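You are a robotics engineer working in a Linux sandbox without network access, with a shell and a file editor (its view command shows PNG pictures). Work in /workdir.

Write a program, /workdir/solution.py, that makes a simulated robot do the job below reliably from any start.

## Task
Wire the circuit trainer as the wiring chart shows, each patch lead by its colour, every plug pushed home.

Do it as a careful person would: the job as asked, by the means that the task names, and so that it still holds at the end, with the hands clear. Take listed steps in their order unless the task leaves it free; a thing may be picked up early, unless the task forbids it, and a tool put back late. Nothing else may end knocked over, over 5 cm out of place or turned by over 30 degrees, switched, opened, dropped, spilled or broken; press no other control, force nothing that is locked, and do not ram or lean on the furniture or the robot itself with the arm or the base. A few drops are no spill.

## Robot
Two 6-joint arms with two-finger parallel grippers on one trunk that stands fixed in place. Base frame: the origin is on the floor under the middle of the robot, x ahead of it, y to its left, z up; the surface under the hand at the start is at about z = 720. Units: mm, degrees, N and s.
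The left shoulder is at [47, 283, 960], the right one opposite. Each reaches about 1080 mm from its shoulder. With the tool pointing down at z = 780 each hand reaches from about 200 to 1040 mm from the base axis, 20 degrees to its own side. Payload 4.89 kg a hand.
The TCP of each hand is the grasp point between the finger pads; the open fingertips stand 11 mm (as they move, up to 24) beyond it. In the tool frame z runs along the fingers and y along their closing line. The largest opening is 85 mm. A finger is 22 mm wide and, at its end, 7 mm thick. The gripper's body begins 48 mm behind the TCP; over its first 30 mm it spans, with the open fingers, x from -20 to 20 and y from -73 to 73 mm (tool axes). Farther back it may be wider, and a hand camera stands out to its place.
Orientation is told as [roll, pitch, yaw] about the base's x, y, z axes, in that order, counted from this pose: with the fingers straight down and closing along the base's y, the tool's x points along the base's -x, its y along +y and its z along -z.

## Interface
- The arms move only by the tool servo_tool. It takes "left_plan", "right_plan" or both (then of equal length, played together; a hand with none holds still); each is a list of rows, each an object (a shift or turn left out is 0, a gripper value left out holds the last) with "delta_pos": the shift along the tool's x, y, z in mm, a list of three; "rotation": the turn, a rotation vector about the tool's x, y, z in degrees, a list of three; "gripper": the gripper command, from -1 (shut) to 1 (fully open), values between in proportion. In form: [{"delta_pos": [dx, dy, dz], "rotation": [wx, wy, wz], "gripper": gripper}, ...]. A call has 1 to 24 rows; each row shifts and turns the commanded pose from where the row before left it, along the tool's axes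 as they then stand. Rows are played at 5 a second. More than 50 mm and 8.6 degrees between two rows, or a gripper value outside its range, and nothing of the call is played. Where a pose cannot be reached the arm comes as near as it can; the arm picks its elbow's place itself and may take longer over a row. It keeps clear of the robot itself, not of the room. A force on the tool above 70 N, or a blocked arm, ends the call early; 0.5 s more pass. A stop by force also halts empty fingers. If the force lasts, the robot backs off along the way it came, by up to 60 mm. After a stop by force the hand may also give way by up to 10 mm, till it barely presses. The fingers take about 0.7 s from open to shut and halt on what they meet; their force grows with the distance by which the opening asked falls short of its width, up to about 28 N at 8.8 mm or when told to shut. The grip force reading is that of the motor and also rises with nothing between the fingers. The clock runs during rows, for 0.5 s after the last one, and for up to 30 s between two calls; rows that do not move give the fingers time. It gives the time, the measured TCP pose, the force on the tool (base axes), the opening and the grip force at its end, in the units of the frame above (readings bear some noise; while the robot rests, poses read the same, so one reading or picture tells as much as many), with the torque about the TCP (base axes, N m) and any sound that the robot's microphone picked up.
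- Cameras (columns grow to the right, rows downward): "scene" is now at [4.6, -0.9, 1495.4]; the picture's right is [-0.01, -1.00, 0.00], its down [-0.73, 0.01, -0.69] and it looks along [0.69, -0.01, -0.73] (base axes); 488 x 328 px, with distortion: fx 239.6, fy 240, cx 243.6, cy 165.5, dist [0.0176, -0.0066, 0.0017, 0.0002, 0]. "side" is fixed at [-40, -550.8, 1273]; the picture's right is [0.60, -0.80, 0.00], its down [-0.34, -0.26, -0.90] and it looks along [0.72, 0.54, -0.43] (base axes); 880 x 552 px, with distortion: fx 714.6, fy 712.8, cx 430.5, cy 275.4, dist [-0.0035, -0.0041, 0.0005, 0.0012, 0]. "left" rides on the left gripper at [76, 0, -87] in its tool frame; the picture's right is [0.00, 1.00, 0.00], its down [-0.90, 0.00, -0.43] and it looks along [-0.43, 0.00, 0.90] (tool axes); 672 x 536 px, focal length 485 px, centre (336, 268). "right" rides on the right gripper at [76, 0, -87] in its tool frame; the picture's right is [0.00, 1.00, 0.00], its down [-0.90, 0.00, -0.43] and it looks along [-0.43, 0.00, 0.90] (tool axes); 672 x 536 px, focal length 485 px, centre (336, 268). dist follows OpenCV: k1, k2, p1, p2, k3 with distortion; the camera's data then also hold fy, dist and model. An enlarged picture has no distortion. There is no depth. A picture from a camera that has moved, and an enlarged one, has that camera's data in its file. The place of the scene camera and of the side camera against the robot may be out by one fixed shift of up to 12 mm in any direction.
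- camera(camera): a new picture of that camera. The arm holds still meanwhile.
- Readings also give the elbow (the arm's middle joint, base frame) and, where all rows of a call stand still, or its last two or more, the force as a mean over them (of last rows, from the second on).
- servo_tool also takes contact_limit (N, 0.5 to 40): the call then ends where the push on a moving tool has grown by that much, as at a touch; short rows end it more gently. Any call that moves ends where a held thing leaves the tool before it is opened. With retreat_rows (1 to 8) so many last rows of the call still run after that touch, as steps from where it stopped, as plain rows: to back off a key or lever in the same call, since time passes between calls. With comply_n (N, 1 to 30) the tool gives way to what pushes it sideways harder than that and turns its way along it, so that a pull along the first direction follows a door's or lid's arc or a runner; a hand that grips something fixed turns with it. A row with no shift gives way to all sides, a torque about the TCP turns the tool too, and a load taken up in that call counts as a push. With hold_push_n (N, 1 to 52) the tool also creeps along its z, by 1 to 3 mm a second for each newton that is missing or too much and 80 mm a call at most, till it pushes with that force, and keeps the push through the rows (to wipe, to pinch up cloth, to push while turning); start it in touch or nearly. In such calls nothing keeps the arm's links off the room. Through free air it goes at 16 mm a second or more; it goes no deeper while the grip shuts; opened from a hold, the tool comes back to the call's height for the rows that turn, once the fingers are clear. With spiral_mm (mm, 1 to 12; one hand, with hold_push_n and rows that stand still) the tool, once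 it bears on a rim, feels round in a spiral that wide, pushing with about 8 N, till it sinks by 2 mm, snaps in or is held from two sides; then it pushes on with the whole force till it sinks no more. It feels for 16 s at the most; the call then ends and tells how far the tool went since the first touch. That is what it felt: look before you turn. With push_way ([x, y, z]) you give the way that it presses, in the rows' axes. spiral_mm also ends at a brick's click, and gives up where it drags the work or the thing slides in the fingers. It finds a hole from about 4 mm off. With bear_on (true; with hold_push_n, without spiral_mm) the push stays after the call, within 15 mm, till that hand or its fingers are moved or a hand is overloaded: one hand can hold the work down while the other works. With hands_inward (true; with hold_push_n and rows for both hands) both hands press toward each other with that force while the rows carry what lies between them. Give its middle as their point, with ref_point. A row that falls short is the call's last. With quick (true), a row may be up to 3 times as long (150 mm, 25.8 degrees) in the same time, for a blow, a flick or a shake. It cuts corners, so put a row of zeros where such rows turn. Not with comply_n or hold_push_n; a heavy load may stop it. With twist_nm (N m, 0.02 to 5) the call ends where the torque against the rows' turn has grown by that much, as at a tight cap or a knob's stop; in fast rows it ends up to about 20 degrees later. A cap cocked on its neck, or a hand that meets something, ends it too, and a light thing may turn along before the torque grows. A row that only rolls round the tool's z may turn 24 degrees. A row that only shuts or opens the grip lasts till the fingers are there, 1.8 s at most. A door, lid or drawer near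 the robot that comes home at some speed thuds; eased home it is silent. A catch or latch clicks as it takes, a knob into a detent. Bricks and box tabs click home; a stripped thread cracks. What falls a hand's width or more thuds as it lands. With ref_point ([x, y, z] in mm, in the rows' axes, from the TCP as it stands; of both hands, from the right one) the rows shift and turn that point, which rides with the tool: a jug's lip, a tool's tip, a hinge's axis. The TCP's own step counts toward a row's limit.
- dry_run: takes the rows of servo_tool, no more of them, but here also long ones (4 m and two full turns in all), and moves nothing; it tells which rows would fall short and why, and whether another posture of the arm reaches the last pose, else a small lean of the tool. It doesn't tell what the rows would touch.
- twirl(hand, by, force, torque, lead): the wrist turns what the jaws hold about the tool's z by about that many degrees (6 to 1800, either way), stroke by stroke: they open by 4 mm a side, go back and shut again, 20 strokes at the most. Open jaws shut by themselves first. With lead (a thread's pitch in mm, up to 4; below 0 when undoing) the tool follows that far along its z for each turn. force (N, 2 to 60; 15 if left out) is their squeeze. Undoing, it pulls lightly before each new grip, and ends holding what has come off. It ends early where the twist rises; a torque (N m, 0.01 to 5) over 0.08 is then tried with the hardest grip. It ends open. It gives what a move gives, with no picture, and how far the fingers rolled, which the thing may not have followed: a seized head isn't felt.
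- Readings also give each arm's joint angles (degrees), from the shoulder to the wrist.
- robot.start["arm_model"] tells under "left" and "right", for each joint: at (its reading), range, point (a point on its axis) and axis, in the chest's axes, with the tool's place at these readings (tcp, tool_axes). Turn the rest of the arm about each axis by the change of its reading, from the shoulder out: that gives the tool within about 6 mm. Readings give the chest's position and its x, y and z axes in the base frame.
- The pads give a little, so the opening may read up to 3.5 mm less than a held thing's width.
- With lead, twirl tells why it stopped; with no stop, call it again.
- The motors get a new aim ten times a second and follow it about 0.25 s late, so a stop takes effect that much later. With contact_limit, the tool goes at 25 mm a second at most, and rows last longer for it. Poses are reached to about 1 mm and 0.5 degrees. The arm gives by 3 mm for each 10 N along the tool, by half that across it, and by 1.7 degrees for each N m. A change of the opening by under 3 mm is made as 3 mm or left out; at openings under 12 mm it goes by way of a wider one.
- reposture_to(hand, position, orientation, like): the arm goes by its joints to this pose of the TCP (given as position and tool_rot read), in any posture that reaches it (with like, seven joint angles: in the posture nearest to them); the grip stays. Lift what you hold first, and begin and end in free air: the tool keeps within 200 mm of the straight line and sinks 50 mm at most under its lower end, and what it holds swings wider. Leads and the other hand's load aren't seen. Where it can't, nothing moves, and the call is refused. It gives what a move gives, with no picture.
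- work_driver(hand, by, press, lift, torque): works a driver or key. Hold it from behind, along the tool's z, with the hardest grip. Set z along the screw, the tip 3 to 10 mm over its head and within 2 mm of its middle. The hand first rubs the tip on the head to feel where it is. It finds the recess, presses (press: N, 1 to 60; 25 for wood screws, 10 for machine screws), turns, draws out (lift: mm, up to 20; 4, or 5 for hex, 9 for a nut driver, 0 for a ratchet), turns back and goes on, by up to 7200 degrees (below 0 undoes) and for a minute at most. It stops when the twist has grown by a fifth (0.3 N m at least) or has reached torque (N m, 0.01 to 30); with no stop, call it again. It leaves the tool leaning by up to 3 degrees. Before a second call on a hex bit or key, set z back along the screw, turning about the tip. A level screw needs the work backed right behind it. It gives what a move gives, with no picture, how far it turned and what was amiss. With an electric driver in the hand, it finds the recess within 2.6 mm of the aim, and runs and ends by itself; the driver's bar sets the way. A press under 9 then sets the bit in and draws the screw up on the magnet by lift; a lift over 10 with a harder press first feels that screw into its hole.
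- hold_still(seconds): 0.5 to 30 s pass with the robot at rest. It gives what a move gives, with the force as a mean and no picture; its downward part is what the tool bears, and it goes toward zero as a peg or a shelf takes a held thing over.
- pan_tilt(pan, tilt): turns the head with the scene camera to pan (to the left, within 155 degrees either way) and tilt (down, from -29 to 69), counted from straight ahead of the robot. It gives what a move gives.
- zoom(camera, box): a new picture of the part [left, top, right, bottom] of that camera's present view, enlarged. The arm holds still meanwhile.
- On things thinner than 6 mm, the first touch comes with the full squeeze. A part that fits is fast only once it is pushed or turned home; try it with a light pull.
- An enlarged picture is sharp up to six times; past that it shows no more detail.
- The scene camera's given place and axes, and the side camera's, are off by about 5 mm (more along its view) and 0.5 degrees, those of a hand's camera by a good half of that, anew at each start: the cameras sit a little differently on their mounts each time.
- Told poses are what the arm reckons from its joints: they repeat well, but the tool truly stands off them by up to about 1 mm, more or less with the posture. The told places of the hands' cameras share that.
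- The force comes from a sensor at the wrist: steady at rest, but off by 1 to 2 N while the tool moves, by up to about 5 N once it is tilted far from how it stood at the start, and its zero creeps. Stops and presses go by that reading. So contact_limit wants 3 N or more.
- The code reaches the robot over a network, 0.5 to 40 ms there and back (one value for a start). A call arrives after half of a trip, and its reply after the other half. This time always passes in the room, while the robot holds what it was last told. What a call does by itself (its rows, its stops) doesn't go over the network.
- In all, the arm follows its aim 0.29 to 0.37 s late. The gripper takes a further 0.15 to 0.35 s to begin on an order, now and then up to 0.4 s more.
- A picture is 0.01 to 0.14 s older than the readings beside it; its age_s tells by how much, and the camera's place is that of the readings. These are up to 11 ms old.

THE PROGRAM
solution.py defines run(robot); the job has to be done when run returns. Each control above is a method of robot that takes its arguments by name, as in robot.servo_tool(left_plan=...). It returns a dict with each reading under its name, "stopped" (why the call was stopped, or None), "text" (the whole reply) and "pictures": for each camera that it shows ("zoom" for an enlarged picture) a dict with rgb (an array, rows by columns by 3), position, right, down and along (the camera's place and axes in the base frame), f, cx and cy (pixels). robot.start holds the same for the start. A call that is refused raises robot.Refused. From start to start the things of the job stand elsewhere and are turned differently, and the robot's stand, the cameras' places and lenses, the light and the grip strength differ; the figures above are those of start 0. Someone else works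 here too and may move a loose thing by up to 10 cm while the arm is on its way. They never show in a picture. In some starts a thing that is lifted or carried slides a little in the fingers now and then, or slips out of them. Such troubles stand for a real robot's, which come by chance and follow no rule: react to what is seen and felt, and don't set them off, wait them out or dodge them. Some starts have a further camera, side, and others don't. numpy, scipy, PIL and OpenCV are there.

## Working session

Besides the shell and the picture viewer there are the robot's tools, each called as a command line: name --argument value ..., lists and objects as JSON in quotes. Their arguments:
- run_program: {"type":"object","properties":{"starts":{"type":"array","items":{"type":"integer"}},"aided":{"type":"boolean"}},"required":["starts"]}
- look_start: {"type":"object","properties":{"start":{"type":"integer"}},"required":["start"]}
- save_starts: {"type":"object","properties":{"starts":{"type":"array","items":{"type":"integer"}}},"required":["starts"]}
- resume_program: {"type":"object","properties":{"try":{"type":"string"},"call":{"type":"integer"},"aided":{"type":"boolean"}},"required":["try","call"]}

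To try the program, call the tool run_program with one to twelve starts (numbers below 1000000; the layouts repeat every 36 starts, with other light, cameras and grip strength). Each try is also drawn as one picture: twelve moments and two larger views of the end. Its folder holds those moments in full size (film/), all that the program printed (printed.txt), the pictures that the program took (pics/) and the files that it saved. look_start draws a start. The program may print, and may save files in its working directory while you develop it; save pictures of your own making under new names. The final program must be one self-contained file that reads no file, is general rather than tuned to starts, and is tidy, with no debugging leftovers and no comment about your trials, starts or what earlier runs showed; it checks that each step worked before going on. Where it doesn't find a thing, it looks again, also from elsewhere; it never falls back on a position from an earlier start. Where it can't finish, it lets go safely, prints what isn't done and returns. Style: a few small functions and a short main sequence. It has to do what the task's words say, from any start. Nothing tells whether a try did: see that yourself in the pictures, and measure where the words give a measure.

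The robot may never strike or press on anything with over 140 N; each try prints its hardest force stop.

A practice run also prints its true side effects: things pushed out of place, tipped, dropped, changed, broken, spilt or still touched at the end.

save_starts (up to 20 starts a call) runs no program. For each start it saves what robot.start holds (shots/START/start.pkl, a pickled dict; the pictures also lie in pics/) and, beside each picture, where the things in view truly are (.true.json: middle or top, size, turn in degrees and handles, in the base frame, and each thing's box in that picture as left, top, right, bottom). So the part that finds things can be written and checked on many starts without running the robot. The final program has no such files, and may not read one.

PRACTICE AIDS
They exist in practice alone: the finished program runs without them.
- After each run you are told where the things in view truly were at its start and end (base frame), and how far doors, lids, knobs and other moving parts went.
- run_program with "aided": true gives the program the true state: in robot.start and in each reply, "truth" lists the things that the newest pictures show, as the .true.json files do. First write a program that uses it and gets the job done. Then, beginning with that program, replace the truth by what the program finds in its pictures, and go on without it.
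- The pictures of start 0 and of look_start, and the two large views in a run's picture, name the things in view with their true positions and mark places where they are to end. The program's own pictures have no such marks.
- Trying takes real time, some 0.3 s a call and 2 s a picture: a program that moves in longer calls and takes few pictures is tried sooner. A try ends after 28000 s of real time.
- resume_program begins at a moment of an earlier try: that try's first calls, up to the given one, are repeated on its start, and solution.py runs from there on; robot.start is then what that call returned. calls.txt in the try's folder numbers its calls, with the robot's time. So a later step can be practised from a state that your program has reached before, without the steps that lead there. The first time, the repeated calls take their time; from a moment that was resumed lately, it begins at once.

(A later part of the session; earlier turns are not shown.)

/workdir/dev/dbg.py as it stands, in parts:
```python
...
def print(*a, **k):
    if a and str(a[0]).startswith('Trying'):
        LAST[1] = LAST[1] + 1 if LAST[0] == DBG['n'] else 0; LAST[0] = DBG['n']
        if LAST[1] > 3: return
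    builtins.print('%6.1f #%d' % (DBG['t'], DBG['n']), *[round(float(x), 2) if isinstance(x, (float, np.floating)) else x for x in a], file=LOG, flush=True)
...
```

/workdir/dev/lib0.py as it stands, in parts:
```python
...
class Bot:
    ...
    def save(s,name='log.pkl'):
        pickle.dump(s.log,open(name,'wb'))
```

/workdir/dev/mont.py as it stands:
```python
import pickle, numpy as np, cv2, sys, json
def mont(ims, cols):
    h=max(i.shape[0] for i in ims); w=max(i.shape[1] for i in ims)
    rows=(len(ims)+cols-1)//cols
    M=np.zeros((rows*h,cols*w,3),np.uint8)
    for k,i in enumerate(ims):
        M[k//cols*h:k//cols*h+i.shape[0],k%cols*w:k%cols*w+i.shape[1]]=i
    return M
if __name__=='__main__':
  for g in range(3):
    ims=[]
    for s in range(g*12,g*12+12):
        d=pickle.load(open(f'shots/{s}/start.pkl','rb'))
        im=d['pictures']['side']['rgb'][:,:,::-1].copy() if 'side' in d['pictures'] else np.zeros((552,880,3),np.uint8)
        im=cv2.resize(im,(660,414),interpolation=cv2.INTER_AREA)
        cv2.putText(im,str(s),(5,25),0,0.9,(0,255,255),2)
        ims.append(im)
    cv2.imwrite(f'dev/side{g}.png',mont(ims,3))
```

run_program --starts '[154,155,156,157,158,159,160,161,162,163,165,166]'

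```text
start 154: the program ran to its end; ended at 1202 s after 768 calls; force stops 0; side effects: none; picture: runs/055_start154/film.png
truly, at the start (base frame, mm): red patch lead middle [629.0, 447.0, 731.0]; red patch plug middle [689.0, 432.0, 735.0], turned 28.0 degrees; red patch plug middle [669.0, 356.0, 757.0], turned -90.0 degrees; black patch lead middle [712.0, 250.0, 736.0]; black patch plug middle [759.0, 262.0, 726.0], turned 28.0 degrees; black patch plug middle [765.0, 173.0, 728.0], turned 5.0 degrees; yellow patch lead middle [652.0, -201.0, 750.0]; yellow patch plug middle [672.0, -129.0, 757.0], turned -90.0 degrees; yellow patch plug middle [714.0, -198.0, 735.0], turned 100.0 degrees; blue patch lead middle [598.0, -287.0, 736.0]; blue patch plug middle [672.0, -224.0, 757.0], turned -90.0 degrees; blue patch plug middle [705.0, -331.0, 726.0], turned -54.0 degrees; circuit trainer middle [616.0, 65.0, 778.0], turned -90.0 degrees; trainer kit board middle [561.0, 65.0, 733.0], turned -90.0 degrees; wiring chart middle [908.0, 50.0, 853.0], turned -90.0 degrees
truly, at the end (base frame, mm): red patch lead middle [650.0, 212.0, 771.0]; red patch plug middle [598.0, 120.0, 783.0], turned 81.0 degrees; red patch plug middle [597.0, 190.0, 783.0], turned -145.0 degrees; black patch lead middle [600.0, 127.0, 780.0]; black patch plug middle [599.0, 5.0, 783.0], turned -150.0 degrees; black patch plug middle [554.0, 120.0, 783.0], turned -93.0 degrees; yellow patch lead middle [587.0, -60.0, 803.0]; yellow patch plug middle [599.0, -60.0, 783.0], turned -27.0 degrees; yellow patch plug middle [554.0, 5.0, 783.0], turned -104.0 degrees; blue patch lead middle [521.0, 60.0, 779.0]; blue patch plug middle [553.0, 190.0, 783.0],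 turned -111.0 degrees; blue patch plug middle [555.0, -60.0, 783.0], turned -115.0 degrees
Trying again: the fingers met something on their way to the plug
All leads are wired.

start 155: the program ran to its end; ended at 1589 s after 971 calls; force stops 0; side effects: none; picture: runs/055_start155/film.png
truly, at the start (base frame, mm): red patch lead middle [759.0, 337.0, 728.0]; red patch plug middle [678.0, 318.0, 726.0], turned -117.0 degrees; red patch plug middle [709.0, 241.0, 735.0], turned -18.0 degrees; black patch lead middle [739.0, 83.0, 752.0]; black patch plug middle [727.0, 179.0, 736.0], turned -67.0 degrees; black patch plug middle [732.0, 141.0, 735.0], turned -36.0 degrees; yellow patch lead middle [577.0, -284.0, 737.0]; yellow patch plug middle [675.0, -262.0, 757.0], turned -90.0 degrees; yellow patch plug middle [675.0, -307.0, 757.0], turned -90.0 degrees; blue patch lead middle [595.0, -411.0, 732.0]; blue patch plug middle [675.0, -357.0, 757.0], turned -90.0 degrees; blue patch plug middle [708.0, -466.0, 726.0], turned -26.0 degrees; circuit trainer middle [621.0, -67.0, 778.0], turned -90.0 degrees; trainer kit board middle [566.0, -66.0, 733.0], turned -90.0 degrees
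truly, at the end (base frame, mm): red patch lead middle [563.0, 105.0, 773.0]; red patch plug middle [605.0, 59.0, 783.0], turned -164.0 degrees; red patch plug middle [604.0, -11.0, 783.0], turned -158.0 degrees; black patch lead middle [580.0, -50.0, 791.0]; black patch plug middle [560.0, -11.0, 783.0], turned -122.0 degrees; black patch plug middle [604.0, -126.0, 783.0], turned -139.0 degrees; yellow patch lead middle [497.0, -165.0, 761.0]; yellow patch plug middle [560.0, -126.0, 783.0], turned -97.0 degrees; yellow patch plug middle [603.0, -191.0, 783.0], turned -148.0 degrees; blue patch lead middle [510.0, -57.0, 756.0]; blue patch plug middle [559.0, -191.0, 783.0], turned -97.0 degrees; blue patch plug middle [561.0, 59.0, 783.0], turned -109.0 degrees
Trying again: the left hand did not arrive (stopped in row 2 (left hand): the held thing left the tool; the commanded pose is now the measured one)
All leads are wired.

start 156: the program ran to its end; ended at 1274 s after 750 calls; force stops 1, the hardest at 70 N; side effects: none; picture: runs/055_start156/film.png
truly, at the start (base frame, mm): red patch lead middle [684.0, 448.0, 731.0]; red patch plug middle [745.0, 430.0, 735.0], turned 32.0 degrees; red patch plug middle [726.0, 356.0, 757.0], turned -91.0 degrees; black patch lead middle [746.0, 283.0, 746.0]; black patch plug middle [778.0, 282.0, 736.0], turned -4.0 degrees; black patch plug middle [800.0, 249.0, 729.0], turned 41.0 degrees; yellow patch lead middle [704.0, -138.0, 744.0]; yellow patch plug middle [755.0, -152.0, 735.0], turned -46.0 degrees; yellow patch plug middle [716.0, -174.0, 757.0], turned -91.0 degrees; blue patch lead middle [670.0, -283.0, 742.0]; blue patch plug middle [715.0, -224.0, 757.0], turned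 -91.0 degrees; blue patch plug middle [733.0, -309.0, 734.0], turned -63.0 degrees; circuit trainer middle [665.0, 67.0, 778.0], turned -91.0 degrees; trainer kit board middle [610.0, 68.0, 733.0], turned -91.0 degrees
truly, at the end (base frame, mm): red patch lead middle [711.0, 216.0, 767.0]; red patch plug middle [649.0, 123.0, 783.0], turned 108.0 degrees; red patch plug middle [650.0, 193.0, 783.0], turned -158.0 degrees; black patch lead middle [634.0, 58.0, 793.0]; black patch plug middle [605.0, 123.0, 783.0], turned -101.0 degrees; black patch plug middle [647.0, 8.0, 783.0], turned -132.0 degrees; yellow patch lead middle [578.0, 34.0, 770.0]; yellow patch plug middle [646.0, -57.0, 783.0], turned -163.0 degrees; yellow patch plug middle [603.0, 9.0, 783.0], turned -86.0 degrees; blue patch lead middle [600.0, 52.0, 785.0]; blue patch plug middle [606.0, 194.0, 783.0], turned -105.0 degrees; blue patch plug middle [602.0, -56.0, 783.0], turned -119.0 degrees
All leads are wired.

start 157: the program ran to its end; ended at 1767 s after 1096 calls; force stops 0; side effects: none; picture: runs/055_start157/film.png
truly, at the start (base frame, mm): red patch lead middle [703.0, 289.0, 739.0]; red patch plug middle [738.0, 333.0, 726.0], turned 81.0 degrees; red patch plug middle [809.0, 251.0, 726.0], turned -18.0 degrees; black patch lead middle [764.0, 193.0, 754.0]; black patch plug middle [829.0, 196.0, 726.0], turned 89.0 degrees; black patch plug middle [757.0, 163.0, 736.0], turned -177.0 degrees; yellow patch lead middle [771.0, -337.0, 751.0]; yellow patch plug middle [769.0, -239.0, 735.0], turned -114.0 degrees; yellow patch plug middle [751.0, -310.0, 735.0], turned 11.0 degrees; blue patch lead middle [683.0, -440.0, 731.0]; blue patch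 plug middle [721.0, -336.0, 757.0], turned -91.0 degrees; blue patch plug middle [752.0, -451.0, 726.0], turned 123.0 degrees; circuit trainer middle [672.0, -45.0, 778.0], turned -91.0 degrees; trainer kit board middle [617.0, -44.0, 733.0], turned -91.0 degrees; wiring chart middle [937.0, -123.0, 853.0], turned -92.0 degrees
truly, at the end (base frame, mm): red patch lead middle [685.0, 110.0, 779.0]; red patch plug middle [656.0, 10.0, 783.0], turned 84.0 degrees; red patch plug middle [658.0, 80.0, 783.0], turned -154.0 degrees; black patch lead middle [606.0, -52.0, 782.0]; black patch plug middle [612.0, 11.0, 783.0], turned -96.0 degrees; black patch plug middle [654.0, -105.0, 783.0], turned -151.0 degrees; yellow patch lead middle [627.0, -78.0, 807.0]; yellow patch plug middle [609.0, -104.0, 783.0], turned -87.0 degrees; yellow patch plug middle [652.0, -170.0, 783.0], turned -166.0 degrees; blue patch lead middle [601.0, -68.0, 796.0]; blue patch plug middle [608.0, -169.0, 783.0], turned -86.0 degrees; blue patch plug middle [614.0, 81.0, 783.0], turned -95.0 degrees
Trying again: the plug did not go home in socket 96
Trying again: the right hand was stopped in row 5 (right hand): the held thing left the tool; the commanded pose is now the measured one
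All leads are wired.

start 158: the program ran to its end; ended at 1897 s after 1119 calls; force stops 0; side effects: none; picture: runs/055_start158/film.png
truly, at the start (base frame, mm): red patch lead middle [705.0, 316.0, 747.0]; red patch plug middle [726.0, 409.0, 726.0], turned 16.0 degrees; red patch plug middle [752.0, 288.0, 735.0], turned -3.0 degrees; black patch lead middle [730.0, 266.0, 752.0]; black patch plug middle [759.0, 244.0, 735.0], turned -18.0 degrees; black patch plug middle [785.0, 189.0, 733.0], turned 27.0 degrees; yellow patch lead middle [653.0, -207.0, 741.0]; yellow patch plug middle [766.0, -214.0, 735.0], turned -6.0 degrees; yellow patch plug middle [723.0, -240.0, 757.0], turned -90.0 degrees; blue patch lead middle [655.0, -311.0, 753.0]; blue patch plug middle [697.0, -266.0, 735.0], turned -9.0 degrees; blue patch plug middle [770.0, -311.0, 735.0], turned -58.0 degrees; circuit trainer middle [668.0, 0.0, 778.0], turned -90.0 degrees; trainer kit board middle [613.0, 0.0, 733.0], turned -90.0 degrees
truly, at the end (base frame, mm): red patch lead middle [657.0, 171.0, 772.0]; red patch plug middle [650.0, 125.0, 783.0], turned -155.0 degrees; red patch plug middle [650.0, 55.0, 783.0], turned 170.0 degrees; black patch lead middle [643.0, 50.0, 790.0]; black patch plug middle [606.0, 55.0, 783.0], turned -155.0 degrees; black patch plug middle [650.0, -60.0, 783.0], turned -132.0 degrees; yellow patch lead middle [649.0, -106.0, 781.0]; yellow patch plug middle [650.0, -124.0, 783.0], turned -179.0 degrees; yellow patch plug middle [606.0, -60.0, 783.0], turned -83.0 degrees; blue patch lead middle [635.0, -19.0, 794.0]; blue patch plug middle [607.0, 125.0, 783.0], turned 177.0 degrees; blue patch plug middle [607.0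, -124.0, 783.0], turned -56.0 degrees
Trying again: the fingers met something on their way to the plug
Trying again: the right hand did not arrive (stopped in row 4 (right hand): the force on the tool changed by as much as was asked; the commanded pose now lies on the row's line, as far along as the tool got)
All leads are wired.

start 159: the program ran to its end; ended at 1380 s after 831 calls; force stops 0; side effects: none; picture: runs/055_start159/film.png
truly, at the start (base frame, mm): red patch lead middle [627.0, 303.0, 732.0]; red patch plug middle [712.0, 333.0, 726.0], turned -60.0 degrees; red patch plug middle [723.0, 240.0, 757.0], turned -90.0 degrees; black patch lead middle [740.0, 155.0, 741.0]; black patch plug middle [723.0, 190.0, 757.0], turned -90.0 degrees; black patch plug middle [823.0, 146.0, 726.0], turned 21.0 degrees; yellow patch lead middle [624.0, -267.0, 737.0]; yellow patch plug middle [723.0, -245.0, 757.0], turned -90.0 degrees; yellow patch plug middle [723.0, -290.0, 757.0], turned -90.0 degrees; blue patch lead middle [700.0, -335.0, 749.0]; blue patch plug middle [754.0, -337.0, 735.0], turned -7.0 degrees; blue patch plug middle [724.0, -435.0, 729.0], turned -101.0 degrees; circuit trainer middle [668.0, -50.0, 778.0], turned -90.0 degrees; trainer kit board middle [613.0, -50.0, 733.0], turned -90.0 degrees; wiring chart middle [959.0, 71.0, 853.0], turned -90.0 degrees
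truly, at the end (base frame, mm): red patch lead middle [684.0, 120.0, 767.0]; red patch plug middle [650.0, 5.0, 783.0], turned 176.0 degrees; red patch plug middle [650.0, 75.0, 783.0], turned -152.0 degrees; black patch lead middle [570.0, -67.0, 770.0]; black patch plug middle [606.0, 5.0, 783.0], turned -104.0 degrees; black patch plug middle [651.0, -110.0, 783.0], turned -137.0 degrees; yellow patch lead middle [553.0, -168.0, 769.0]; yellow patch plug middle [651.0, -175.0, 783.0], turned -148.0 degrees; yellow patch plug middle [607.0, -110.0, 783.0], turned -93.0 degrees; blue patch lead middle [585.0, -34.0, 793.0]; blue patch plug middle [606.0, 75.0, 783.0], turned -175.0 degrees
Trying again: the left hand did not arrive (stopped in row 2 (left hand): the held thing left the tool; the commanded pose is now the measured one)
All leads are wired.

start 160: the program ran to its end; ended at 1766 s after 1105 calls; force stops 0; side effects: none; picture: runs/055_start160/film.png
truly, at the start (base frame, mm): red patch lead middle [631.0, 405.0, 737.0]; red patch plug middle [730.0, 425.0, 757.0], turned -91.0 degrees; red patch plug middle [729.0, 380.0, 757.0], turned -91.0 degrees; black patch lead middle [703.0, 294.0, 751.0]; black patch plug middle [669.0, 352.0, 735.0], turned -12.0 degrees; black patch plug middle [751.0, 317.0, 735.0], turned -177.0 degrees; yellow patch lead middle [699.0, -151.0, 745.0]; yellow patch plug middle [718.0, -105.0, 757.0], turned -91.0 degrees; yellow patch plug middle [750.0, -131.0, 735.0], turned -21.0 degrees; blue patch lead middle [726.0, -166.0, 753.0]; blue patch plug middle [743.0, -185.0, 735.0], turned 171.0 degrees; blue patch plug middle [701.0, -286.0, 737.0], turned -180.0 degrees; circuit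 trainer middle [667.0, 92.0, 778.0], turned -91.0 degrees; trainer kit board middle [612.0, 93.0, 733.0], turned -91.0 degrees; wiring chart middle [938.0, 190.0, 853.0], turned -96.0 degrees
truly, at the end (base frame, mm): red patch lead middle [571.0, 203.0, 776.0]; red patch plug middle [653.0, 217.0, 783.0], turned -135.0 degrees; red patch plug middle [651.0, 147.0, 783.0], turned -84.0 degrees; black patch lead middle [636.0, 96.0, 794.0]; black patch plug middle [607.0, 148.0, 783.0], turned -120.0 degrees; black patch plug middle [648.0, 32.0, 783.0], turned 39.0 degrees; yellow patch lead middle [637.0, -13.0, 797.0]; yellow patch plug middle [647.0, -33.0, 783.0], turned -34.0 degrees; yellow patch plug middle [604.0, 33.0, 783.0], turned -109.0 degrees; blue patch lead middle [612.0, 91.0, 785.0]; blue patch plug middle [609.0, 218.0, 783.0], turned -152.0 degrees; blue patch plug middle [603.0, -32.0, 783.0], turned -102.0 degrees
Trying again: the plug did not go home in socket 96
Trying again: the plug did not go home in socket 13
Trying again: the plug did not go home in socket 14
All leads are wired.

start 161: the program ran to its end; ended at 1786 s after 1084 calls; force stops 0; side effects: none; picture: runs/055_start161/film.png
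truly, at the start (base frame, mm): red patch lead middle [683.0, 376.0, 735.0]; red patch plug middle [764.0, 446.0, 726.0], turned 74.0 degrees; red patch plug middle [773.0, 340.0, 757.0], turned -90.0 degrees; black patch lead middle [780.0, 328.0, 752.0]; black patch plug middle [863.0, 304.0, 726.0], turned -67.0 degrees; black patch plug middle [835.0, 257.0, 733.0], turned 23.0 degrees; yellow patch lead middle [707.0, -197.0, 742.0]; yellow patch plug middle [773.0, -145.0, 757.0], turned -92.0 degrees; yellow patch plug middle [806.0, -165.0, 738.0], turned -20.0 degrees; blue patch lead middle [748.0, -211.0, 739.0]; blue patch plug middle [803.0, -211.0, 735.0], turned 1.0 degrees; blue patch plug middle [758.0, -328.0, 729.0], turned -143.0 degrees; circuit trainer middle [718.0, 50.0, 778.0], turned -90.0 degrees; trainer kit board middle [663.0, 50.0, 733.0], turned -90.0 degrees
truly, at the end (base frame, mm): red patch lead middle [666.0, 140.0, 795.0]; red patch plug middle [700.0, 105.0, 783.0], turned 90.0 degrees; red patch plug middle [700.0, 175.0, 783.0], turned -19.0 degrees; black patch lead middle [697.0, 104.0, 785.0]; black patch plug middle [657.0, 105.0, 783.0], turned -133.0 degrees; black patch plug middle [701.0, -10.0, 783.0], turned -121.0 degrees; yellow patch lead middle [675.0, -60.0, 779.0]; yellow patch plug middle [657.0, -10.0, 783.0], turned -82.0 degrees; yellow patch plug middle [701.0, -75.0, 783.0], turned -133.0 degrees; blue patch lead middle [672.0, 33.0, 797.0]; blue patch plug middle [656.0, 175.0, 783.0], turned 123.0 degrees; blue patch plug middle [657.0, -75.0, 783.0], turned -136.0 degrees
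Trying again: the pin did not find socket A1
All leads are wired.

start 162: the program ran to its end; ended at 1525 s after 938 calls; force stops 0; side effects: none; picture: runs/055_start162/film.png
truly, at the start (base frame, mm): red patch lead middle [578.0, 376.0, 732.0]; red patch plug middle [672.0, 442.0, 726.0], turned 65.0 degrees; red patch plug middle [664.0, 323.0, 757.0], turned -89.0 degrees; black patch lead middle [636.0, 226.0, 735.0]; black patch plug middle [665.0, 273.0, 757.0], turned -89.0 degrees; black patch plug middle [752.0, 234.0, 726.0], turned 93.0 degrees; yellow patch lead middle [572.0, -186.0, 737.0]; yellow patch plug middle [671.0, -162.0, 757.0], turned -89.0 degrees; yellow patch plug middle [671.0, -207.0, 757.0], turned -89.0 degrees; blue patch lead middle [757.0, -213.0, 744.0]; blue patch plug middle [708.0, -235.0, 735.0], turned 32.0 degrees; blue patch plug middle [702.0, -301.0, 741.0], turned 53.0 degrees; circuit trainer middle [613.0, 33.0, 778.0], turned -89.0 degrees; trainer kit board middle [558.0, 32.0, 733.0], turned -89.0 degrees
truly, at the end (base frame, mm): red patch lead middle [527.0, 134.0, 801.0]; red patch plug middle [593.0, 157.0, 783.0], turned -147.0 degrees; red patch plug middle [595.0, 87.0, 783.0], turned -41.0 degrees; black patch lead middle [570.0, 58.0, 779.0]; black patch plug middle [551.0, 87.0, 783.0], turned -85.0 degrees; black patch plug middle [596.0, -28.0, 783.0], turned -59.0 degrees; yellow patch lead middle [499.0, -91.0, 768.0]; yellow patch plug middle [597.0, -93.0, 783.0], turned -142.0 degrees; yellow patch plug middle [552.0, -28.0, 783.0], turned -83.0 degrees; blue patch lead middle [584.0, 2.0, 800.0]; blue patch plug middle [550.0, 157.0, 783.0], turned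 -36.0 degrees; blue patch plug middle [553.0, -93.0, 783.0], turned -64.0 degrees
Trying again: the fingers met something on their way to the plug
Trying again: the plug did not go home in socket N
All leads are wired.

start 163: the program ran to its end; ended at 1929 s after 1206 calls; force stops 0; side effects: none; picture: runs/055_start163/film.png
truly, at the start (base frame, mm): red patch lead middle [634.0, 355.0, 735.0]; red patch plug middle [706.0, 440.0, 726.0], turned 44.0 degrees; red patch plug middle [739.0, 334.0, 757.0], turned -92.0 degrees; black patch lead middle [709.0, 281.0, 747.0]; black patch plug middle [781.0, 292.0, 735.0], turned -86.0 degrees; black patch plug middle [806.0, 239.0, 726.0], turned -2.0 degrees; yellow patch lead middle [688.0, -159.0, 742.0]; yellow patch plug middle [770.0, -152.0, 735.0], turned -92.0 degrees; yellow patch plug middle [773.0, -195.0, 735.0], turned 24.0 degrees; blue patch lead middle [693.0, -320.0, 735.0]; blue patch plug middle [757.0, -249.0, 735.0], turned -44.0 degrees; blue patch plug middle [747.0, -316.0, 735.0], turned 107.0 degrees; circuit trainer middle [674.0, 47.0, 778.0], turned -92.0 degrees; trainer kit board middle [619.0, 48.0, 733.0], turned -92.0 degrees
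truly, at the end (base frame, mm): red patch lead middle [648.0, 189.0, 776.0]; red patch plug middle [664.0, 184.0, 783.0], turned 42.0 degrees; red patch plug middle [659.0, 114.0, 783.0], turned -80.0 degrees; black patch lead middle [652.0, 144.0, 788.0]; black patch plug middle [615.0, 118.0, 783.0], turned -170.0 degrees; black patch plug middle [650.0, -1.0, 783.0], turned -171.0 degrees; yellow patch lead middle [631.0, -12.0, 785.0]; yellow patch plug middle [607.0, 3.0, 783.0], turned -107.0 degrees; yellow patch plug middle [645.0, -65.0, 783.0], turned -151.0 degrees; blue patch lead middle [616.0, 52.0, 791.0]; blue patch plug middle [602.0, -62.0, 783.0], turned -111.0 degrees; blue patch plug middle [620.0, 187.0, 783.0], turned 160.0 degrees
Trying again: the plug did not go home in socket A1
Trying again: the pin did not find socket A1
All leads are wired.

start 165: the program ran to its end; ended at 1396 s after 843 calls; force stops 0; side effects: none; picture: runs/055_start165/film.png
truly, at the start (base frame, mm): red patch lead middle [613.0, 238.0, 737.0]; red patch plug middle [711.0, 262.0, 757.0], turned -89.0 degrees; red patch plug middle [711.0, 217.0, 757.0], turned -89.0 degrees; black patch lead middle [761.0, 190.0, 749.0]; black patch plug middle [813.0, 212.0, 726.0], turned 25.0 degrees; black patch plug middle [809.0, 93.0, 726.0], turned -42.0 degrees; yellow patch lead middle [619.0, -291.0, 737.0]; yellow patch plug middle [718.0, -268.0, 757.0], turned -89.0 degrees; yellow patch plug middle [718.0, -313.0, 757.0], turned -89.0 degrees; blue patch lead middle [715.0, -406.0, 736.0]; blue patch plug middle [743.0, -340.0, 735.0], turned 11.0 degrees; blue patch plug middle [736.0, -466.0, 727.0], turned 114.0 degrees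; circuit trainer middle [660.0, -73.0, 778.0], turned -89.0 degrees; trainer kit board middle [605.0, -74.0, 733.0], turned -89.0 degrees
truly, at the end (base frame, mm): red patch lead middle [559.0, 36.0, 769.0]; red patch plug middle [641.0, 51.0, 783.0], turned -133.0 degrees; red patch plug middle [642.0, -19.0, 783.0], turned -80.0 degrees; black patch lead middle [568.0, -65.0, 781.0]; black patch plug middle [598.0, -19.0, 783.0], turned -131.0 degrees; black patch plug middle [643.0, -134.0, 783.0], turned -133.0 degrees; yellow patch lead middle [549.0, -195.0, 770.0]; yellow patch plug middle [644.0, -199.0, 783.0], turned -149.0 degrees; yellow patch plug middle [599.0, -134.0, 783.0], turned -91.0 degrees; blue patch lead middle [569.0, -69.0, 784.0]; blue patch plug middle [597.0, 51.0, 783.0], turned -136.0 degrees; blue patch plug middle [600.0, -199.0, 783.0], turned -69.0 degrees
Trying again: the fingers met something on their way to the plug
Trying again: the fingers did not close on the plug
Trying again: the fingers did not close on the plug
All leads are wired.

start 166: the program ran to its end; ended at 1592 s after 976 calls; force stops 0; side effects: none; picture: runs/055_start166/film.png
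truly, at the start (base frame, mm): red patch lead middle [643.0, 247.0, 752.0]; red patch plug middle [670.0, 331.0, 726.0], turned 83.0 degrees; red patch plug middle [699.0, 233.0, 735.0], turned 5.0 degrees; black patch lead middle [666.0, 162.0, 748.0]; black patch plug middle [760.0, 157.0, 726.0], turned 32.0 degrees; black patch plug middle [741.0, 107.0, 727.0], turned -4.0 degrees; yellow patch lead middle [600.0, -296.0, 744.0]; yellow patch plug middle [673.0, -245.0, 757.0], turned -91.0 degrees; yellow patch plug middle [714.0, -309.0, 740.0], turned 34.0 degrees; blue patch lead middle [663.0, -361.0, 739.0]; blue patch plug middle [708.0, -387.0, 735.0], turned -14.0 degrees; blue patch plug middle [659.0, -445.0, 726.0], turned 7.0 degrees; circuit trainer middle [618.0, -50.0, 778.0], turned -90.0 degrees; trainer kit board middle [563.0, -50.0, 733.0], turned -90.0 degrees; wiring chart middle [880.0, -161.0, 853.0], turned -81.0 degrees
truly, at the end (base frame, mm): red patch lead middle [613.0, 68.0, 785.0]; red patch plug middle [600.0, 75.0, 783.0], turned 59.0 degrees; red patch plug middle [600.0, 5.0, 783.0], turned 167.0 degrees; black patch lead middle [576.0, 13.0, 783.0]; yellow patch lead middle [513.0, -182.0, 757.0]; yellow patch plug middle [601.0, -175.0, 783.0], turned -36.0 degrees; yellow patch plug middle [556.0, -110.0, 783.0], turned -123.0 degrees; blue patch lead middle [588.0, -39.0, 795.0]; blue patch plug middle [556.0, 75.0, 783.0], turned 163.0 degrees; blue patch plug middle [557.0, -175.0, 783.0], turned -119.0 degrees
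Trying again: the left hand did not arrive (stopped in row 4 (left hand): the held thing left the tool; the commanded pose is now the measured one)
All leads are wired.
```

```bash
cd /workdir && md5sum solution.py && for s in 156 159 166; do echo == $s; ls runs/055_start$s; ls runs/055_start$s/pics | tail -10; done; head -5 runs/055_start156/calls.txt; grep -n -i "force\b\|stop" runs/055_start156/calls.txt | grep -v "as much as was asked" | head
```

```text
48965d26db6aced35e75dc37e145387e  solution.py
== 156
calls.txt
film
film.png
pics
printed.txt
solution.py
712_right.json
712_right.png
800_right.json
800_right.png
803_right.json
803_right.png
806_right.json
806_right.png
809_right.json
809_right.png
== 159
calls.txt
film
film.png
pics
printed.txt
solution.py
794_right.json
794_right.png
882_right.json
882_right.png
885_right.json
885_right.png
888_right.json
888_right.png
891_right.json
891_right.png
== 166
calls.txt
film
film.png
pics
printed.txt
solution.py
915_right.json
915_right.png
929_right.json
929_right.png
932_right.json
932_right.png
935_right.json
935_right.png
938_right.json
938_right.png
1 2.1 s servo_tool
2 5.0 s servo_tool
3 5.1 s zoom
4 5.4 s dry_run
5 8.7 s servo_tool
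```

```bash
cd /workdir && python3 - <<'EOF'
import glob,os,re
from PIL import Image
for s in (159,166):
    fs=sorted(glob.glob(f'runs/055_start{s}/pics/*.png'),key=lambda f:int(os.path.basename(f).split('_')[0]))[-4:]
    print(fs)
    ims=[Image.open(f).convert('RGB') for f in fs]
    w,h=ims[0].size
    M=Image.new('RGB',(2*w,2*h))
    for i,im in enumerate(ims): M.paste(im,((i%2)*w,(i//2)*h))
    M.save(f'dev/end{s}.png')
EOF
awk '{ $1="";$2="";$3=""; print}' runs/055_start156/calls.txt | sort | uniq -c | sort -rn | head; ls runs/055_start156/film
```

```text
['runs/055_start159/pics/882_right.png', 'runs/055_start159/pics/885_right.png', 'runs/055_start159/pics/888_right.png', 'runs/055_start159/pics/891_right.png']
['runs/055_start166/pics/1028_right.png', 'runs/055_start166/pics/1031_right.png', 'runs/055_start166/pics/1034_right.png', 'runs/055_start166/pics/1037_right.png']
    468    servo_tool
    159    dry_run
    106    camera
     17    zoom
00_0s.png
01_35s.png
02_84s.png
03_126s.png
04_205s.png
05_290s.png
06_454s.png
07_627s.png
08_777s.png
09_908s.png
10_1122s.png
11_1274s.png
```

View /workdir/dev/end159.png

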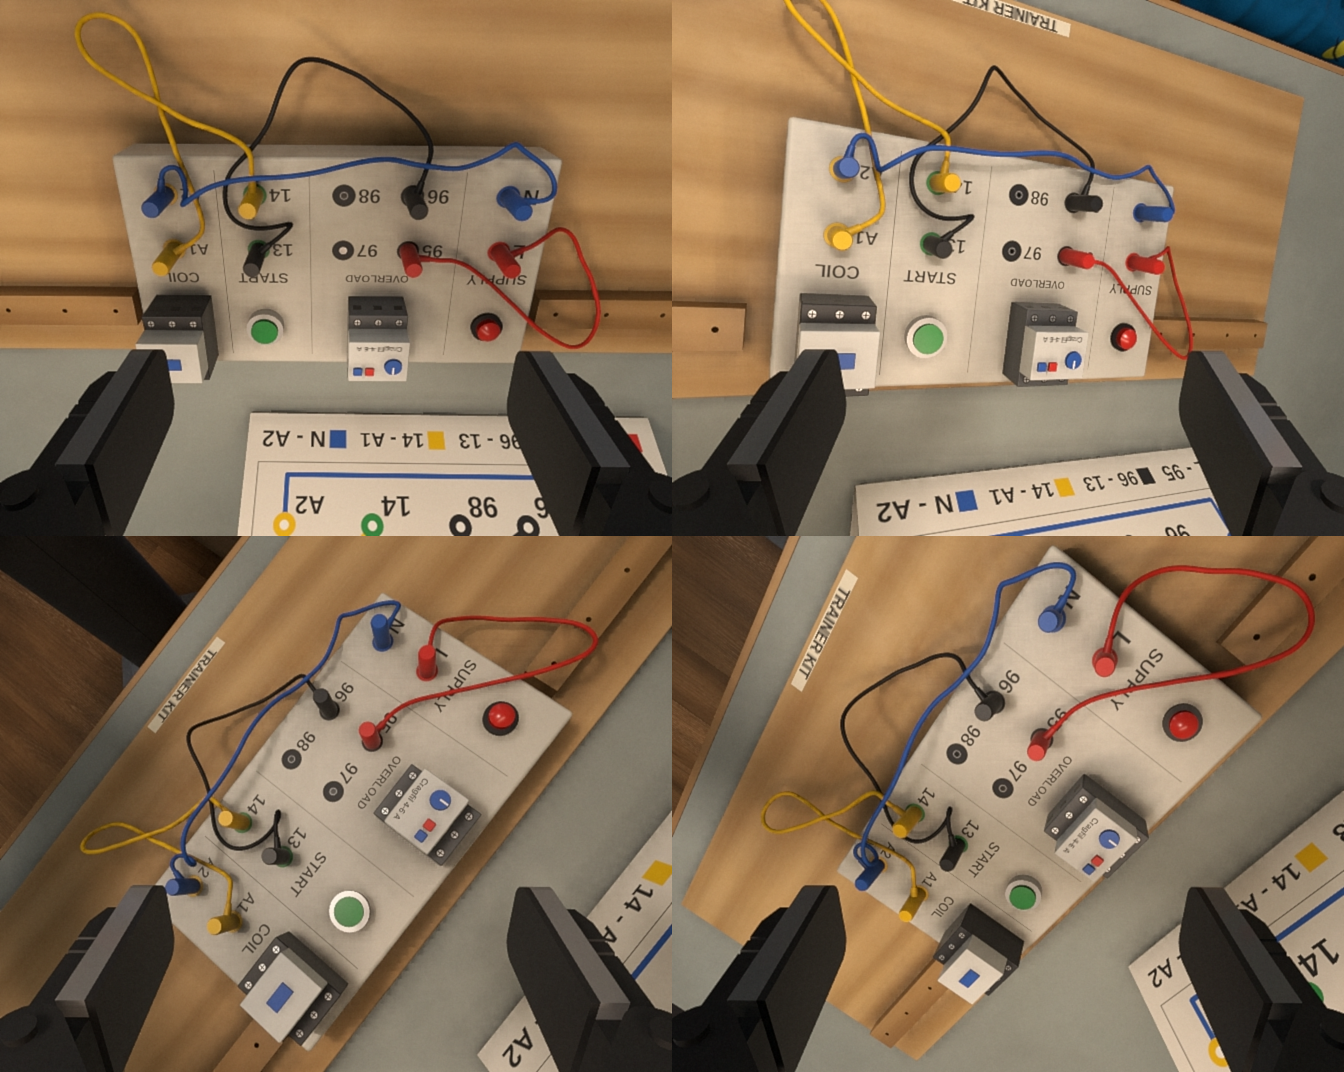

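View /workdir/dev/end166.png

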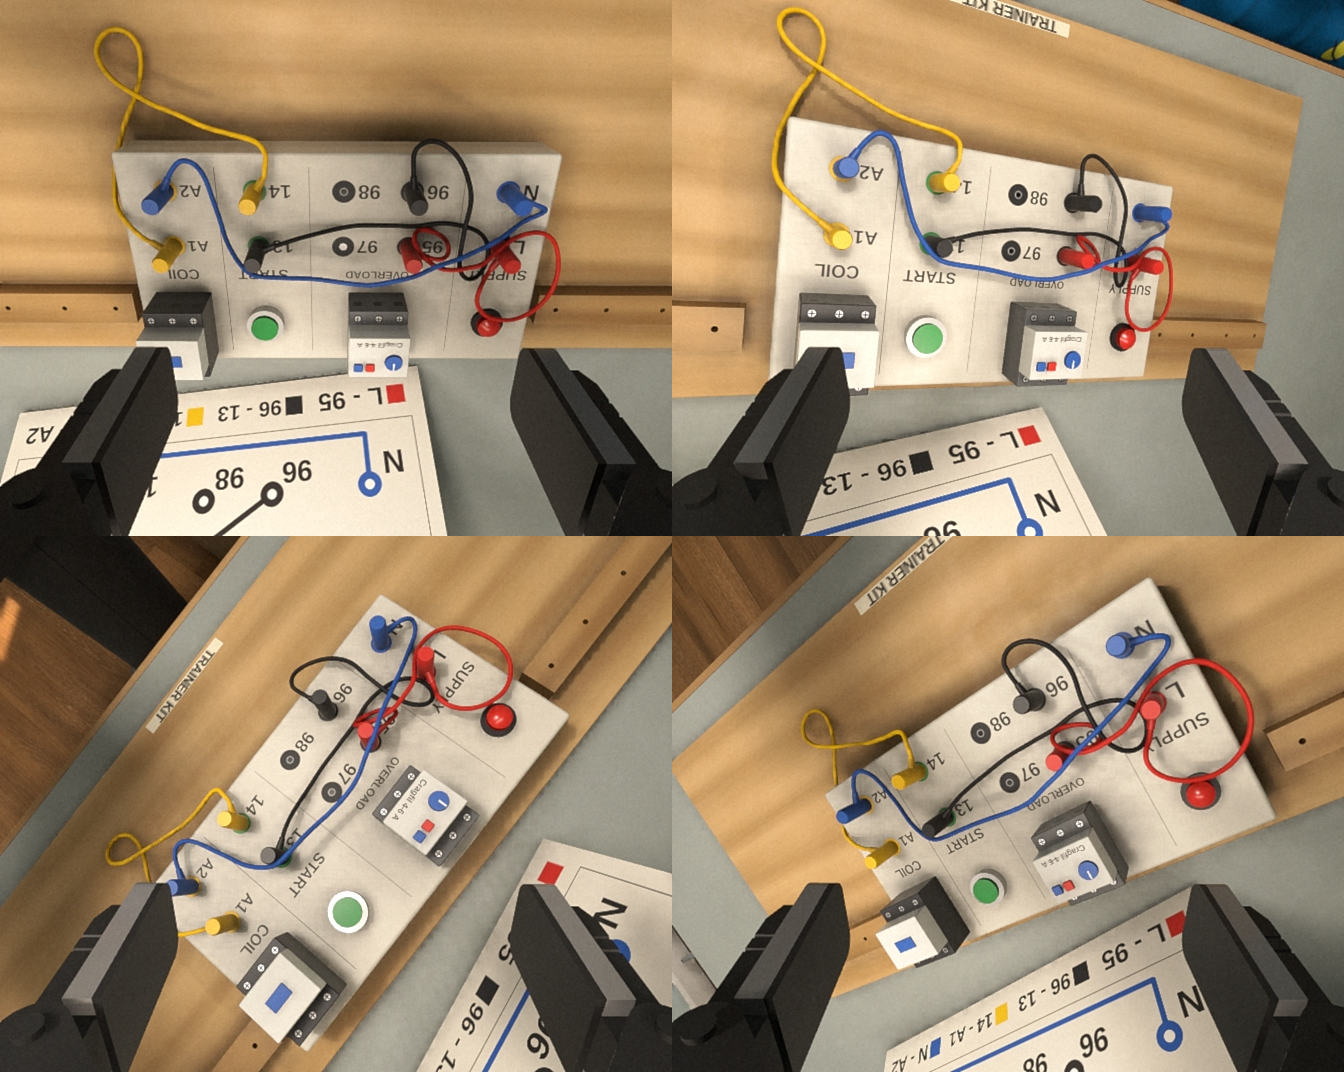

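View /workdir/runs/055_start156/film.png

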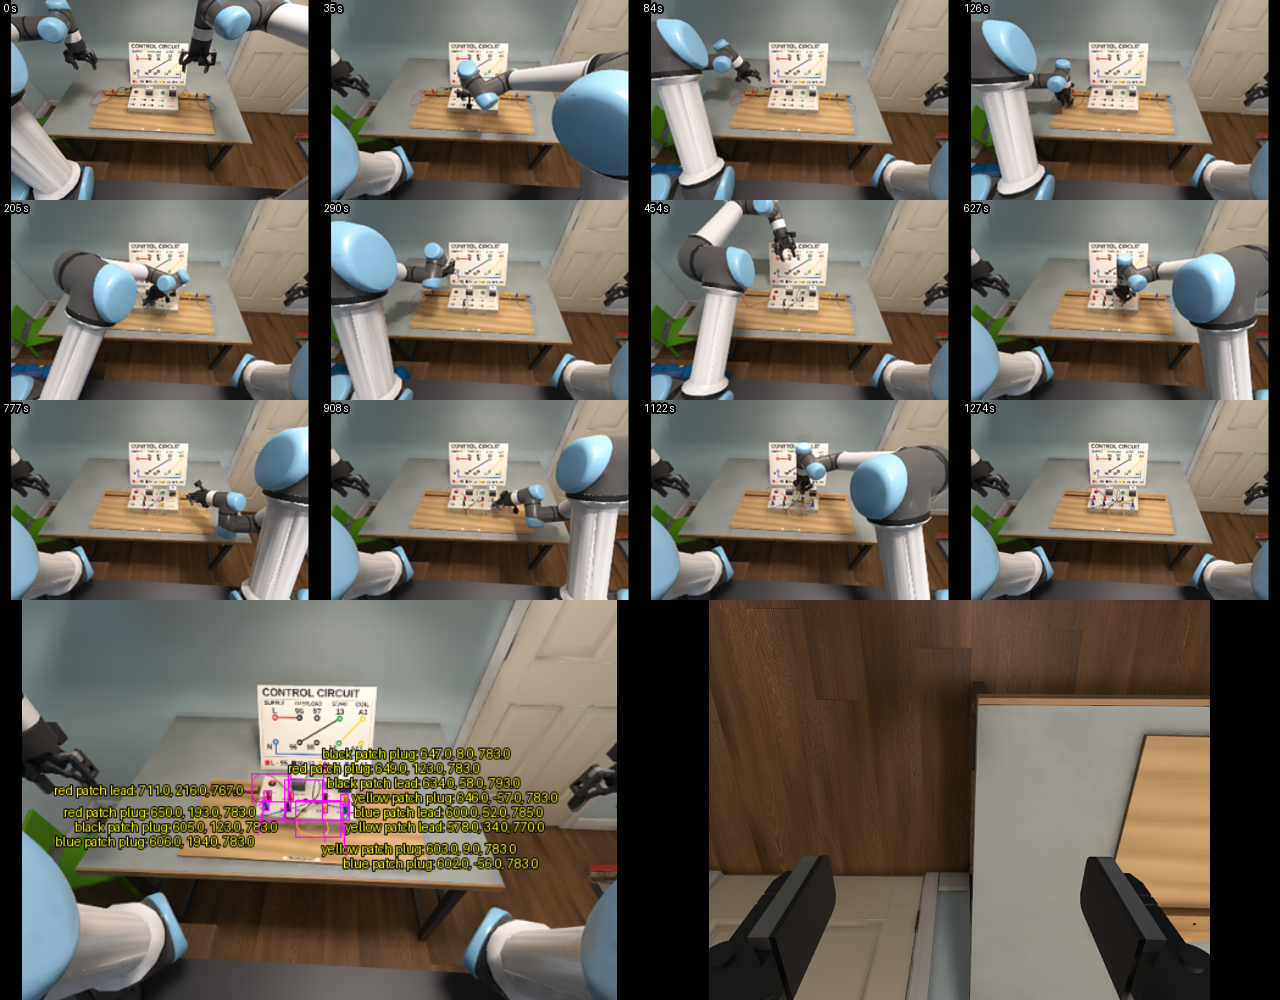

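```bash
cd /workdir && cat dev/t_n.py; cat runs/055_start159/pics/891_right.json; echo; cat dev/load.py | head -60
```

```text
exec(open('/workdir/dev/load.py').read())
R=Run('052_start133'); ims=[]
for i in (43,67,109,126,136,144,161,169):
    job,views,colour,spot,out=R.lp(i); p=out[0]; room=job.room
    v=views[0]; ims.append(cv2.resize(crop(draw(v,[p]),v,p.centre,90),(360,360)))
    pts=lead_points(views,room,p.centre,120,110,[p]); leads=merged(pts)
    line='e%d pin %s boot %s'%(i,(p.pin@room.kit.R).round(1),(p.boot@room.kit.R).round(1))
    for h in job.hands:
        g=seating_grasps(h,room,p,leads); line+=' | %s seat %d %s'%(h.side,len(g),'%.1f'%g[0].cost if g else '')
    g=body_grasps(job.hand,room,p,leads,(0, 30, 45, 60, 75, 90, -30, -60, -75)); line+=' body %d %s'%(len(g),'%.1f'%min(x.cost for x in g) if g else '')
    print(line)
show(ims,4,1,'n133')
{"position": [623.7, 106.5, 1118.9], "right": [0.8005, 0.5734, -0.1742], "down": [0.5905, -0.7054, 0.3922], "along": [0.1019, -0.4168, -0.9033], "f": 485.1, "cx": 336.0, "cy": 268.0, "age_s": 0.027}
import sys,glob,pickle,time,os
sys.path.insert(0,'/workdir/dev')
from mont import mont
for f in sorted(glob.glob('/workdir/src/*.py')): exec(compile(open(f).read(),f,'exec'))
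np.set_printoptions(suppress=True,precision=2,linewidth=180)
def unconv(x):
    if isinstance(x,dict) and 'rgb' in x:
        v=View.__new__(View); v.__dict__.update(x); v.rgb=v.rgb.astype(np.float32); v.told=Pose(*v.told); v.camera=Pose(*v.camera); v.maps={}; return v
    if isinstance(x,tuple) and len(x)==2 and isinstance(x[0],np.ndarray): return Pose(*x)
    if isinstance(x,list): return [unconv(y) for y in x]
    return x
DATA={int(p.split('start')[1].split('/')[0]):p for p in glob.glob('/workdir/runs/00[89]_*/data.pkl')}
def load(s): return {k:unconv(v) for k,v in pickle.load(open(DATA[s],'rb')).items()}
def bgr(v): return np.ascontiguousarray(v.rgb[:,:,::-1].astype(np.uint8))
def show(ims,cols,sc=1,name='a'):
    cv2.imwrite(f'/workdir/dev/{name}.png',mont([cv2.resize(i,None,fx=sc,fy=sc,interpolation=cv2.INTER_AREA) for i in ims],cols))
def draw(v,plugs,pts=None,cord=None):
    im=bgr(v)
    if pts is not None and len(pts):
        for q in v.project(pts): cv2.circle(im,tuple(q.round().astype(int)),0,(255,255,255),-1)
    for p in plugs:
        for q in v.project(outline(v,p.centre,p.pin)[0]): cv2.circle(im,tuple(q.round().astype(int)),1,(0,255,0),-1)
        for a,b,c in ((p.centre+17*p.pin,p.centre+31*p.pin,(255,0,255)),(p.centre+7*p.pin+7*p.boot,p.centre+7*p.pin+17*p.boot,(255,255,0))):
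            cv2.line(im,*[tuple(v.project(x).round().astype(int)) for x in (a,b)],c,1)
    if cord is not None:
        for q in v.project(cord): cv2.circle(im,tuple(q.round().astype(int)),2,(255,0,255),-1)
    return im
def crop(im,v,p,r):
    c=np.clip(v.project(np.array(p,float)).astype(int),r,[im.shape[1]-r,im.shape[0]-r]); return im[c[1]-r:c[1]+r,c[0]-r:c[0]+r]
def refit_chart(D):
    pl,q=find_marks(D['chart','left'],CHART_RINGS,TABLE_Z,CHART_LEAN,place_of(D['chartpose']),(42,42,9))
    return standing_at(pl,TABLE_Z,CHART_LEAN)
class Run:
    def __init__(s,name):
        s.D=pickle.load(open(f'/workdir/runs/{name}/dbg.pkl','rb')); s.events=s.D['events']; s.cache={}
        for p in sorted(glob.glob(f'/workdir/runs/{name}/dbg_v*.pkl')): s.D['views']+=pickle.load(open(p,'rb'))
    def view(s,i):
        x=dict(s.D['views'][i]); v=View.__new__(View); v.__dict__.update(x)
        v.rgb=cv2.imdecode(x['rgb'],1).astype(np.float32); v.told=Pose(*v.told); v.camera=Pose(*v.camera); v.maps={}; return v
    def prints(s,r):
        if 'p' not in s.cache:
            e=[e for e in s.events if e['name']=='check_panel'][0]; s.cache['p']=printed_places([s.view(e['v']+k) for k in range(4)],r)
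        return s.cache['p']
    def back(s,x):
        if isinstance(x,tuple) and x and isinstance(x[0],str):
            k=x[0]
            if k=='Room': r=Room(Pose(*x[1]),Pose(*x[2])); r.plugged=set(x[3]); r.prints=x[4] if len(x)>4 else s.prints(r); r.slid=Pose(*x[5]) if len(x)>5 else r.slid; return r
            if k=='Hand':
                class R: pass
                rb=R(); rb.start=s.D['start']; rb.dry_run=lambda **k:{'text':'every row is in reach'}; h=Hand(rb,x[1]); h.aim=Pose(*x[2]); h.opening=x[3]; h.load=x[4] if len(x)>4 else h.load; return h
            if k=='Job':
                class R: pass
                rb=R(); rb.start=s.D["start"]; rb.dry_run=lambda **k:{"text":"every row is in reach"}; j=Job(rb); j.room=s.back(x[1]); j.on_panel=x[2]; j.failed=s.back(x[3]) if len(x)>5 else []; j.moves=Counter(x[4])
                if len(x)>5: h=s.back(x[5]); j.hands=[h if o.side==h.side else o for o in j.hands]; j.hand=h
                for o in j.hands: o.aim=o.aim if len(x)>5 and o is j.hand else o.rest
                j.wiring={'red':('L','95'),'black':('13','96'),'yellow':('A1','14'),'blue':('N','A2')}; return j
            return globals()[k](*[s.back(y) for y in x[1:]])
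        if isinstance(x,list): return [s.back(y) for y in x]
        return x
    def lp(s,i):
```

```bash
cd /workdir && python3 - <<'EOF'
L=[l.split() for l in open('runs/055_start156/calls.txt')]
t=0;out=[]
for n,tt,_,k in L:
    tt=float(tt)
    if k=='servo_tool': out.append('%.1f'%(tt-t))
    elif k=='camera': out.append('C')
    elif k=='zoom': out.append('\n[%s]Z'%n)
    else: out.append('d' if int(n)%5 else 'd[%s]'%n)
    t=tt
print(' '.join(out))
EOF
```

```text
2.1 2.9 
[3]Z d 3.3 C d 1.9 C d[10] 2.5 C d 2.5 C d 4.7 C d 2.2 C d 3.5 d 3.9 C d 1.9 C d[30] 2.5 C d 2.5 C d 4.7 C d 2.3 C d 2.3 C d[45] 2.1 C d 1.9 C d 2.7 C d 2.7 C d 4.5 d 2.6 C d 1.9 C d[65] 2.5 C d 3.0 C d d 2.7 C d[75] 2.3 C d 2.5 C d 1.7 d 4.1 3.5 1.5 2.1 d 7.2 7.4 2.7 2.5 1.5 2.1 7.2 1.7 d 5.3 C d[100] 1.9 C d 2.0 C d 2.1 C d d[110] 2.8 C d 2.3 C d 1.9 C d 1.7 d 2.5 
[123]Z 3.5 1.3 2.1 d 5.7 3.5 3.6 3.6 3.9 
[133]Z 2.7 1.3 2.9 0.9 1.3 3.1 3.1 1.7 2.1 3.3 1.5 d[145] 4.2 5.0 1.9 1.3 1.2 1.4 1.9 1.5 3.7 1.7 d 3.5 C d 1.9 C d 3.0 C d[165] 2.1 C d 2.5 C d 2.1 C d 2.7 C d 1.9 C d[180] 1.7 d 5.5 2.3 
[185]Z 3.6 1.3 2.1 d 7.0 3.3 3.2 3.2 3.2 3.4 4.2 
[197]Z 2.7 1.3 3.7 2.9 1.3 2.1 2.2 1.3 d 3.8 3.8 1.9 1.3 1.3 1.3 1.3 2.0 1.5 3.7 1.9 d 1.7 C d 1.9 C d 2.9 C d 2.1 C d[230] 3.1 C d 1.8 C d 2.5 C d 2.9 C d 1.9 d 5.5 
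[246]Z 3.7 1.5 0.9 0.9 0.9 1.5 d 5.7 4.8 3.7 
[257]Z 2.7 1.3 3.8 3.0 1.3 2.1 2.3 1.5 d 2.7 3.9 1.9 1.3 1.3 1.3 1.3 1.8 1.5 3.8 1.9 d 3.5 C d 1.9 C d 2.9 C d 2.1 C d[290] 3.1 C d 1.9 C d 2.5 C d 2.9 C d 1.7 d 2.7 
[306]Z 3.5 1.3 2.1 d[310] 5.8 4.7 4.7 4.7 2.8 
[316]Z 2.7 1.3 4.2 3.1 1.1 2.1 3.2 1.3 d[325] 4.5 4.9 1.8 1.3 1.3 1.3 1.7 1.5 3.7 1.9 d 2.7 C d 1.9 C d 2.9 C d[345] 2.1 C d 2.9 C d 1.9 C d 2.5 C d 2.9 C d[360] 3.1 d 3.1 C d[365] 1.9 C d 2.9 C d 2.5 C d 1.9 d 5.5 1.1 
[379]Z 3.7 1.3 0.9 0.9 0.9 0.9 1.4 d 7.4 7.0 
[390]Z 2.7 1.3 3.0 0.9 1.3 2.5 0.9 1.3 3.5 3.1 1.7 2.1 2.8 1.2 d[405] 2.6 4.6 1.9 1.3 1.3 1.3 1.3 1.3 1.3 1.9 1.5 3.7 1.9 d 4.9 C d 1.9 C d[425] 2.7 C d 2.6 C d 2.9 C d 2.1 C d 2.8 C d[440] 2.1 C d 1.9 d[445] 2.5 3.6 1.3 2.1 d[450] 6.7 5.5 2.5 1.5 2.1 5.9 1.5 d 2.7 C d 1.9 C d 2.1 C d 2.1 C d[470] d 2.7 C d 2.3 C d 1.9 C d[480] 1.7 d 5.5 0.9 
[485]Z 3.5 1.3 2.1 d 5.4 1.9 1.9 2.0 1.9 2.5 
[496]Z 2.7 1.3 2.7 0.9 1.2 3.3 3.1 1.1 2.1 2.4 1.3 d 3.7 3.7 1.9 1.3 1.3 1.3 1.3 1.3 2.0 1.5 3.8 2.0 d 1.9 C d 2.1 C d 2.7 C d[530] 2.7 C d 3.3 C d 1.9 C d 2.9 C d 2.5 C d[545] 1.7 d 3.9 
[549]Z 3.7 1.3 2.1 d 6.2 3.6 3.7 3.7 3.6 3.2 
[560]Z 2.7 1.3 4.2 2.7 1.3 2.1 2.7 1.3 d 4.2 4.0 1.9 1.3 1.3 1.3 1.3 1.9 1.5 3.8 1.9 d 2.7 C d 2.1 C d 2.7 C d[590] 2.7 C d 3.0 C d 2.1 C d 2.9 C d 2.5 C d[605] 1.9 d 5.4 
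[609]Z 3.5 1.7 0.9 0.8 0.9 0.9 1.4 d 7.2 8.0 7.9 1.8 
[622]Z 2.7 1.3 4.9 3.1 1.7 2.1 2.7 1.3 d 2.6 4.9 1.9 1.3 1.3 1.3 1.9 1.5 3.8 1.9 d 5.5 0.9 C d 1.9 C d 2.7 C d 2.7 C 4.1 d 10.2 5.0 1.9 1.3 1.3 1.3 1.9 1.5 1.2 d 5.3 4.9 1.9 1.3 1.3 1.3 2.1 1.5 1.2 d 7.0 4.8 1.9 1.3 1.3 1.3 2.1 1.5 1.2 d 7.3 4.8 2.0 1.3 1.2 1.3 2.1 1.5 1.2 d 9.8 4.9 1.9 1.3 1.3 1.3 1.9 1.4 1.2 d 5.5 5.0 1.9 1.3 1.3 1.3 1.7 1.5 1.2 d 5.0 4.9 1.9 1.3 1.3 1.3 1.9 1.5 1.2 d 12.4 4.8 1.9 1.3 1.3 1.2 2.0 1.5 3.7 1.9 d 1.9 C d[740] 1.9 C d 2.7 C d 2.7 C d 4.5
```

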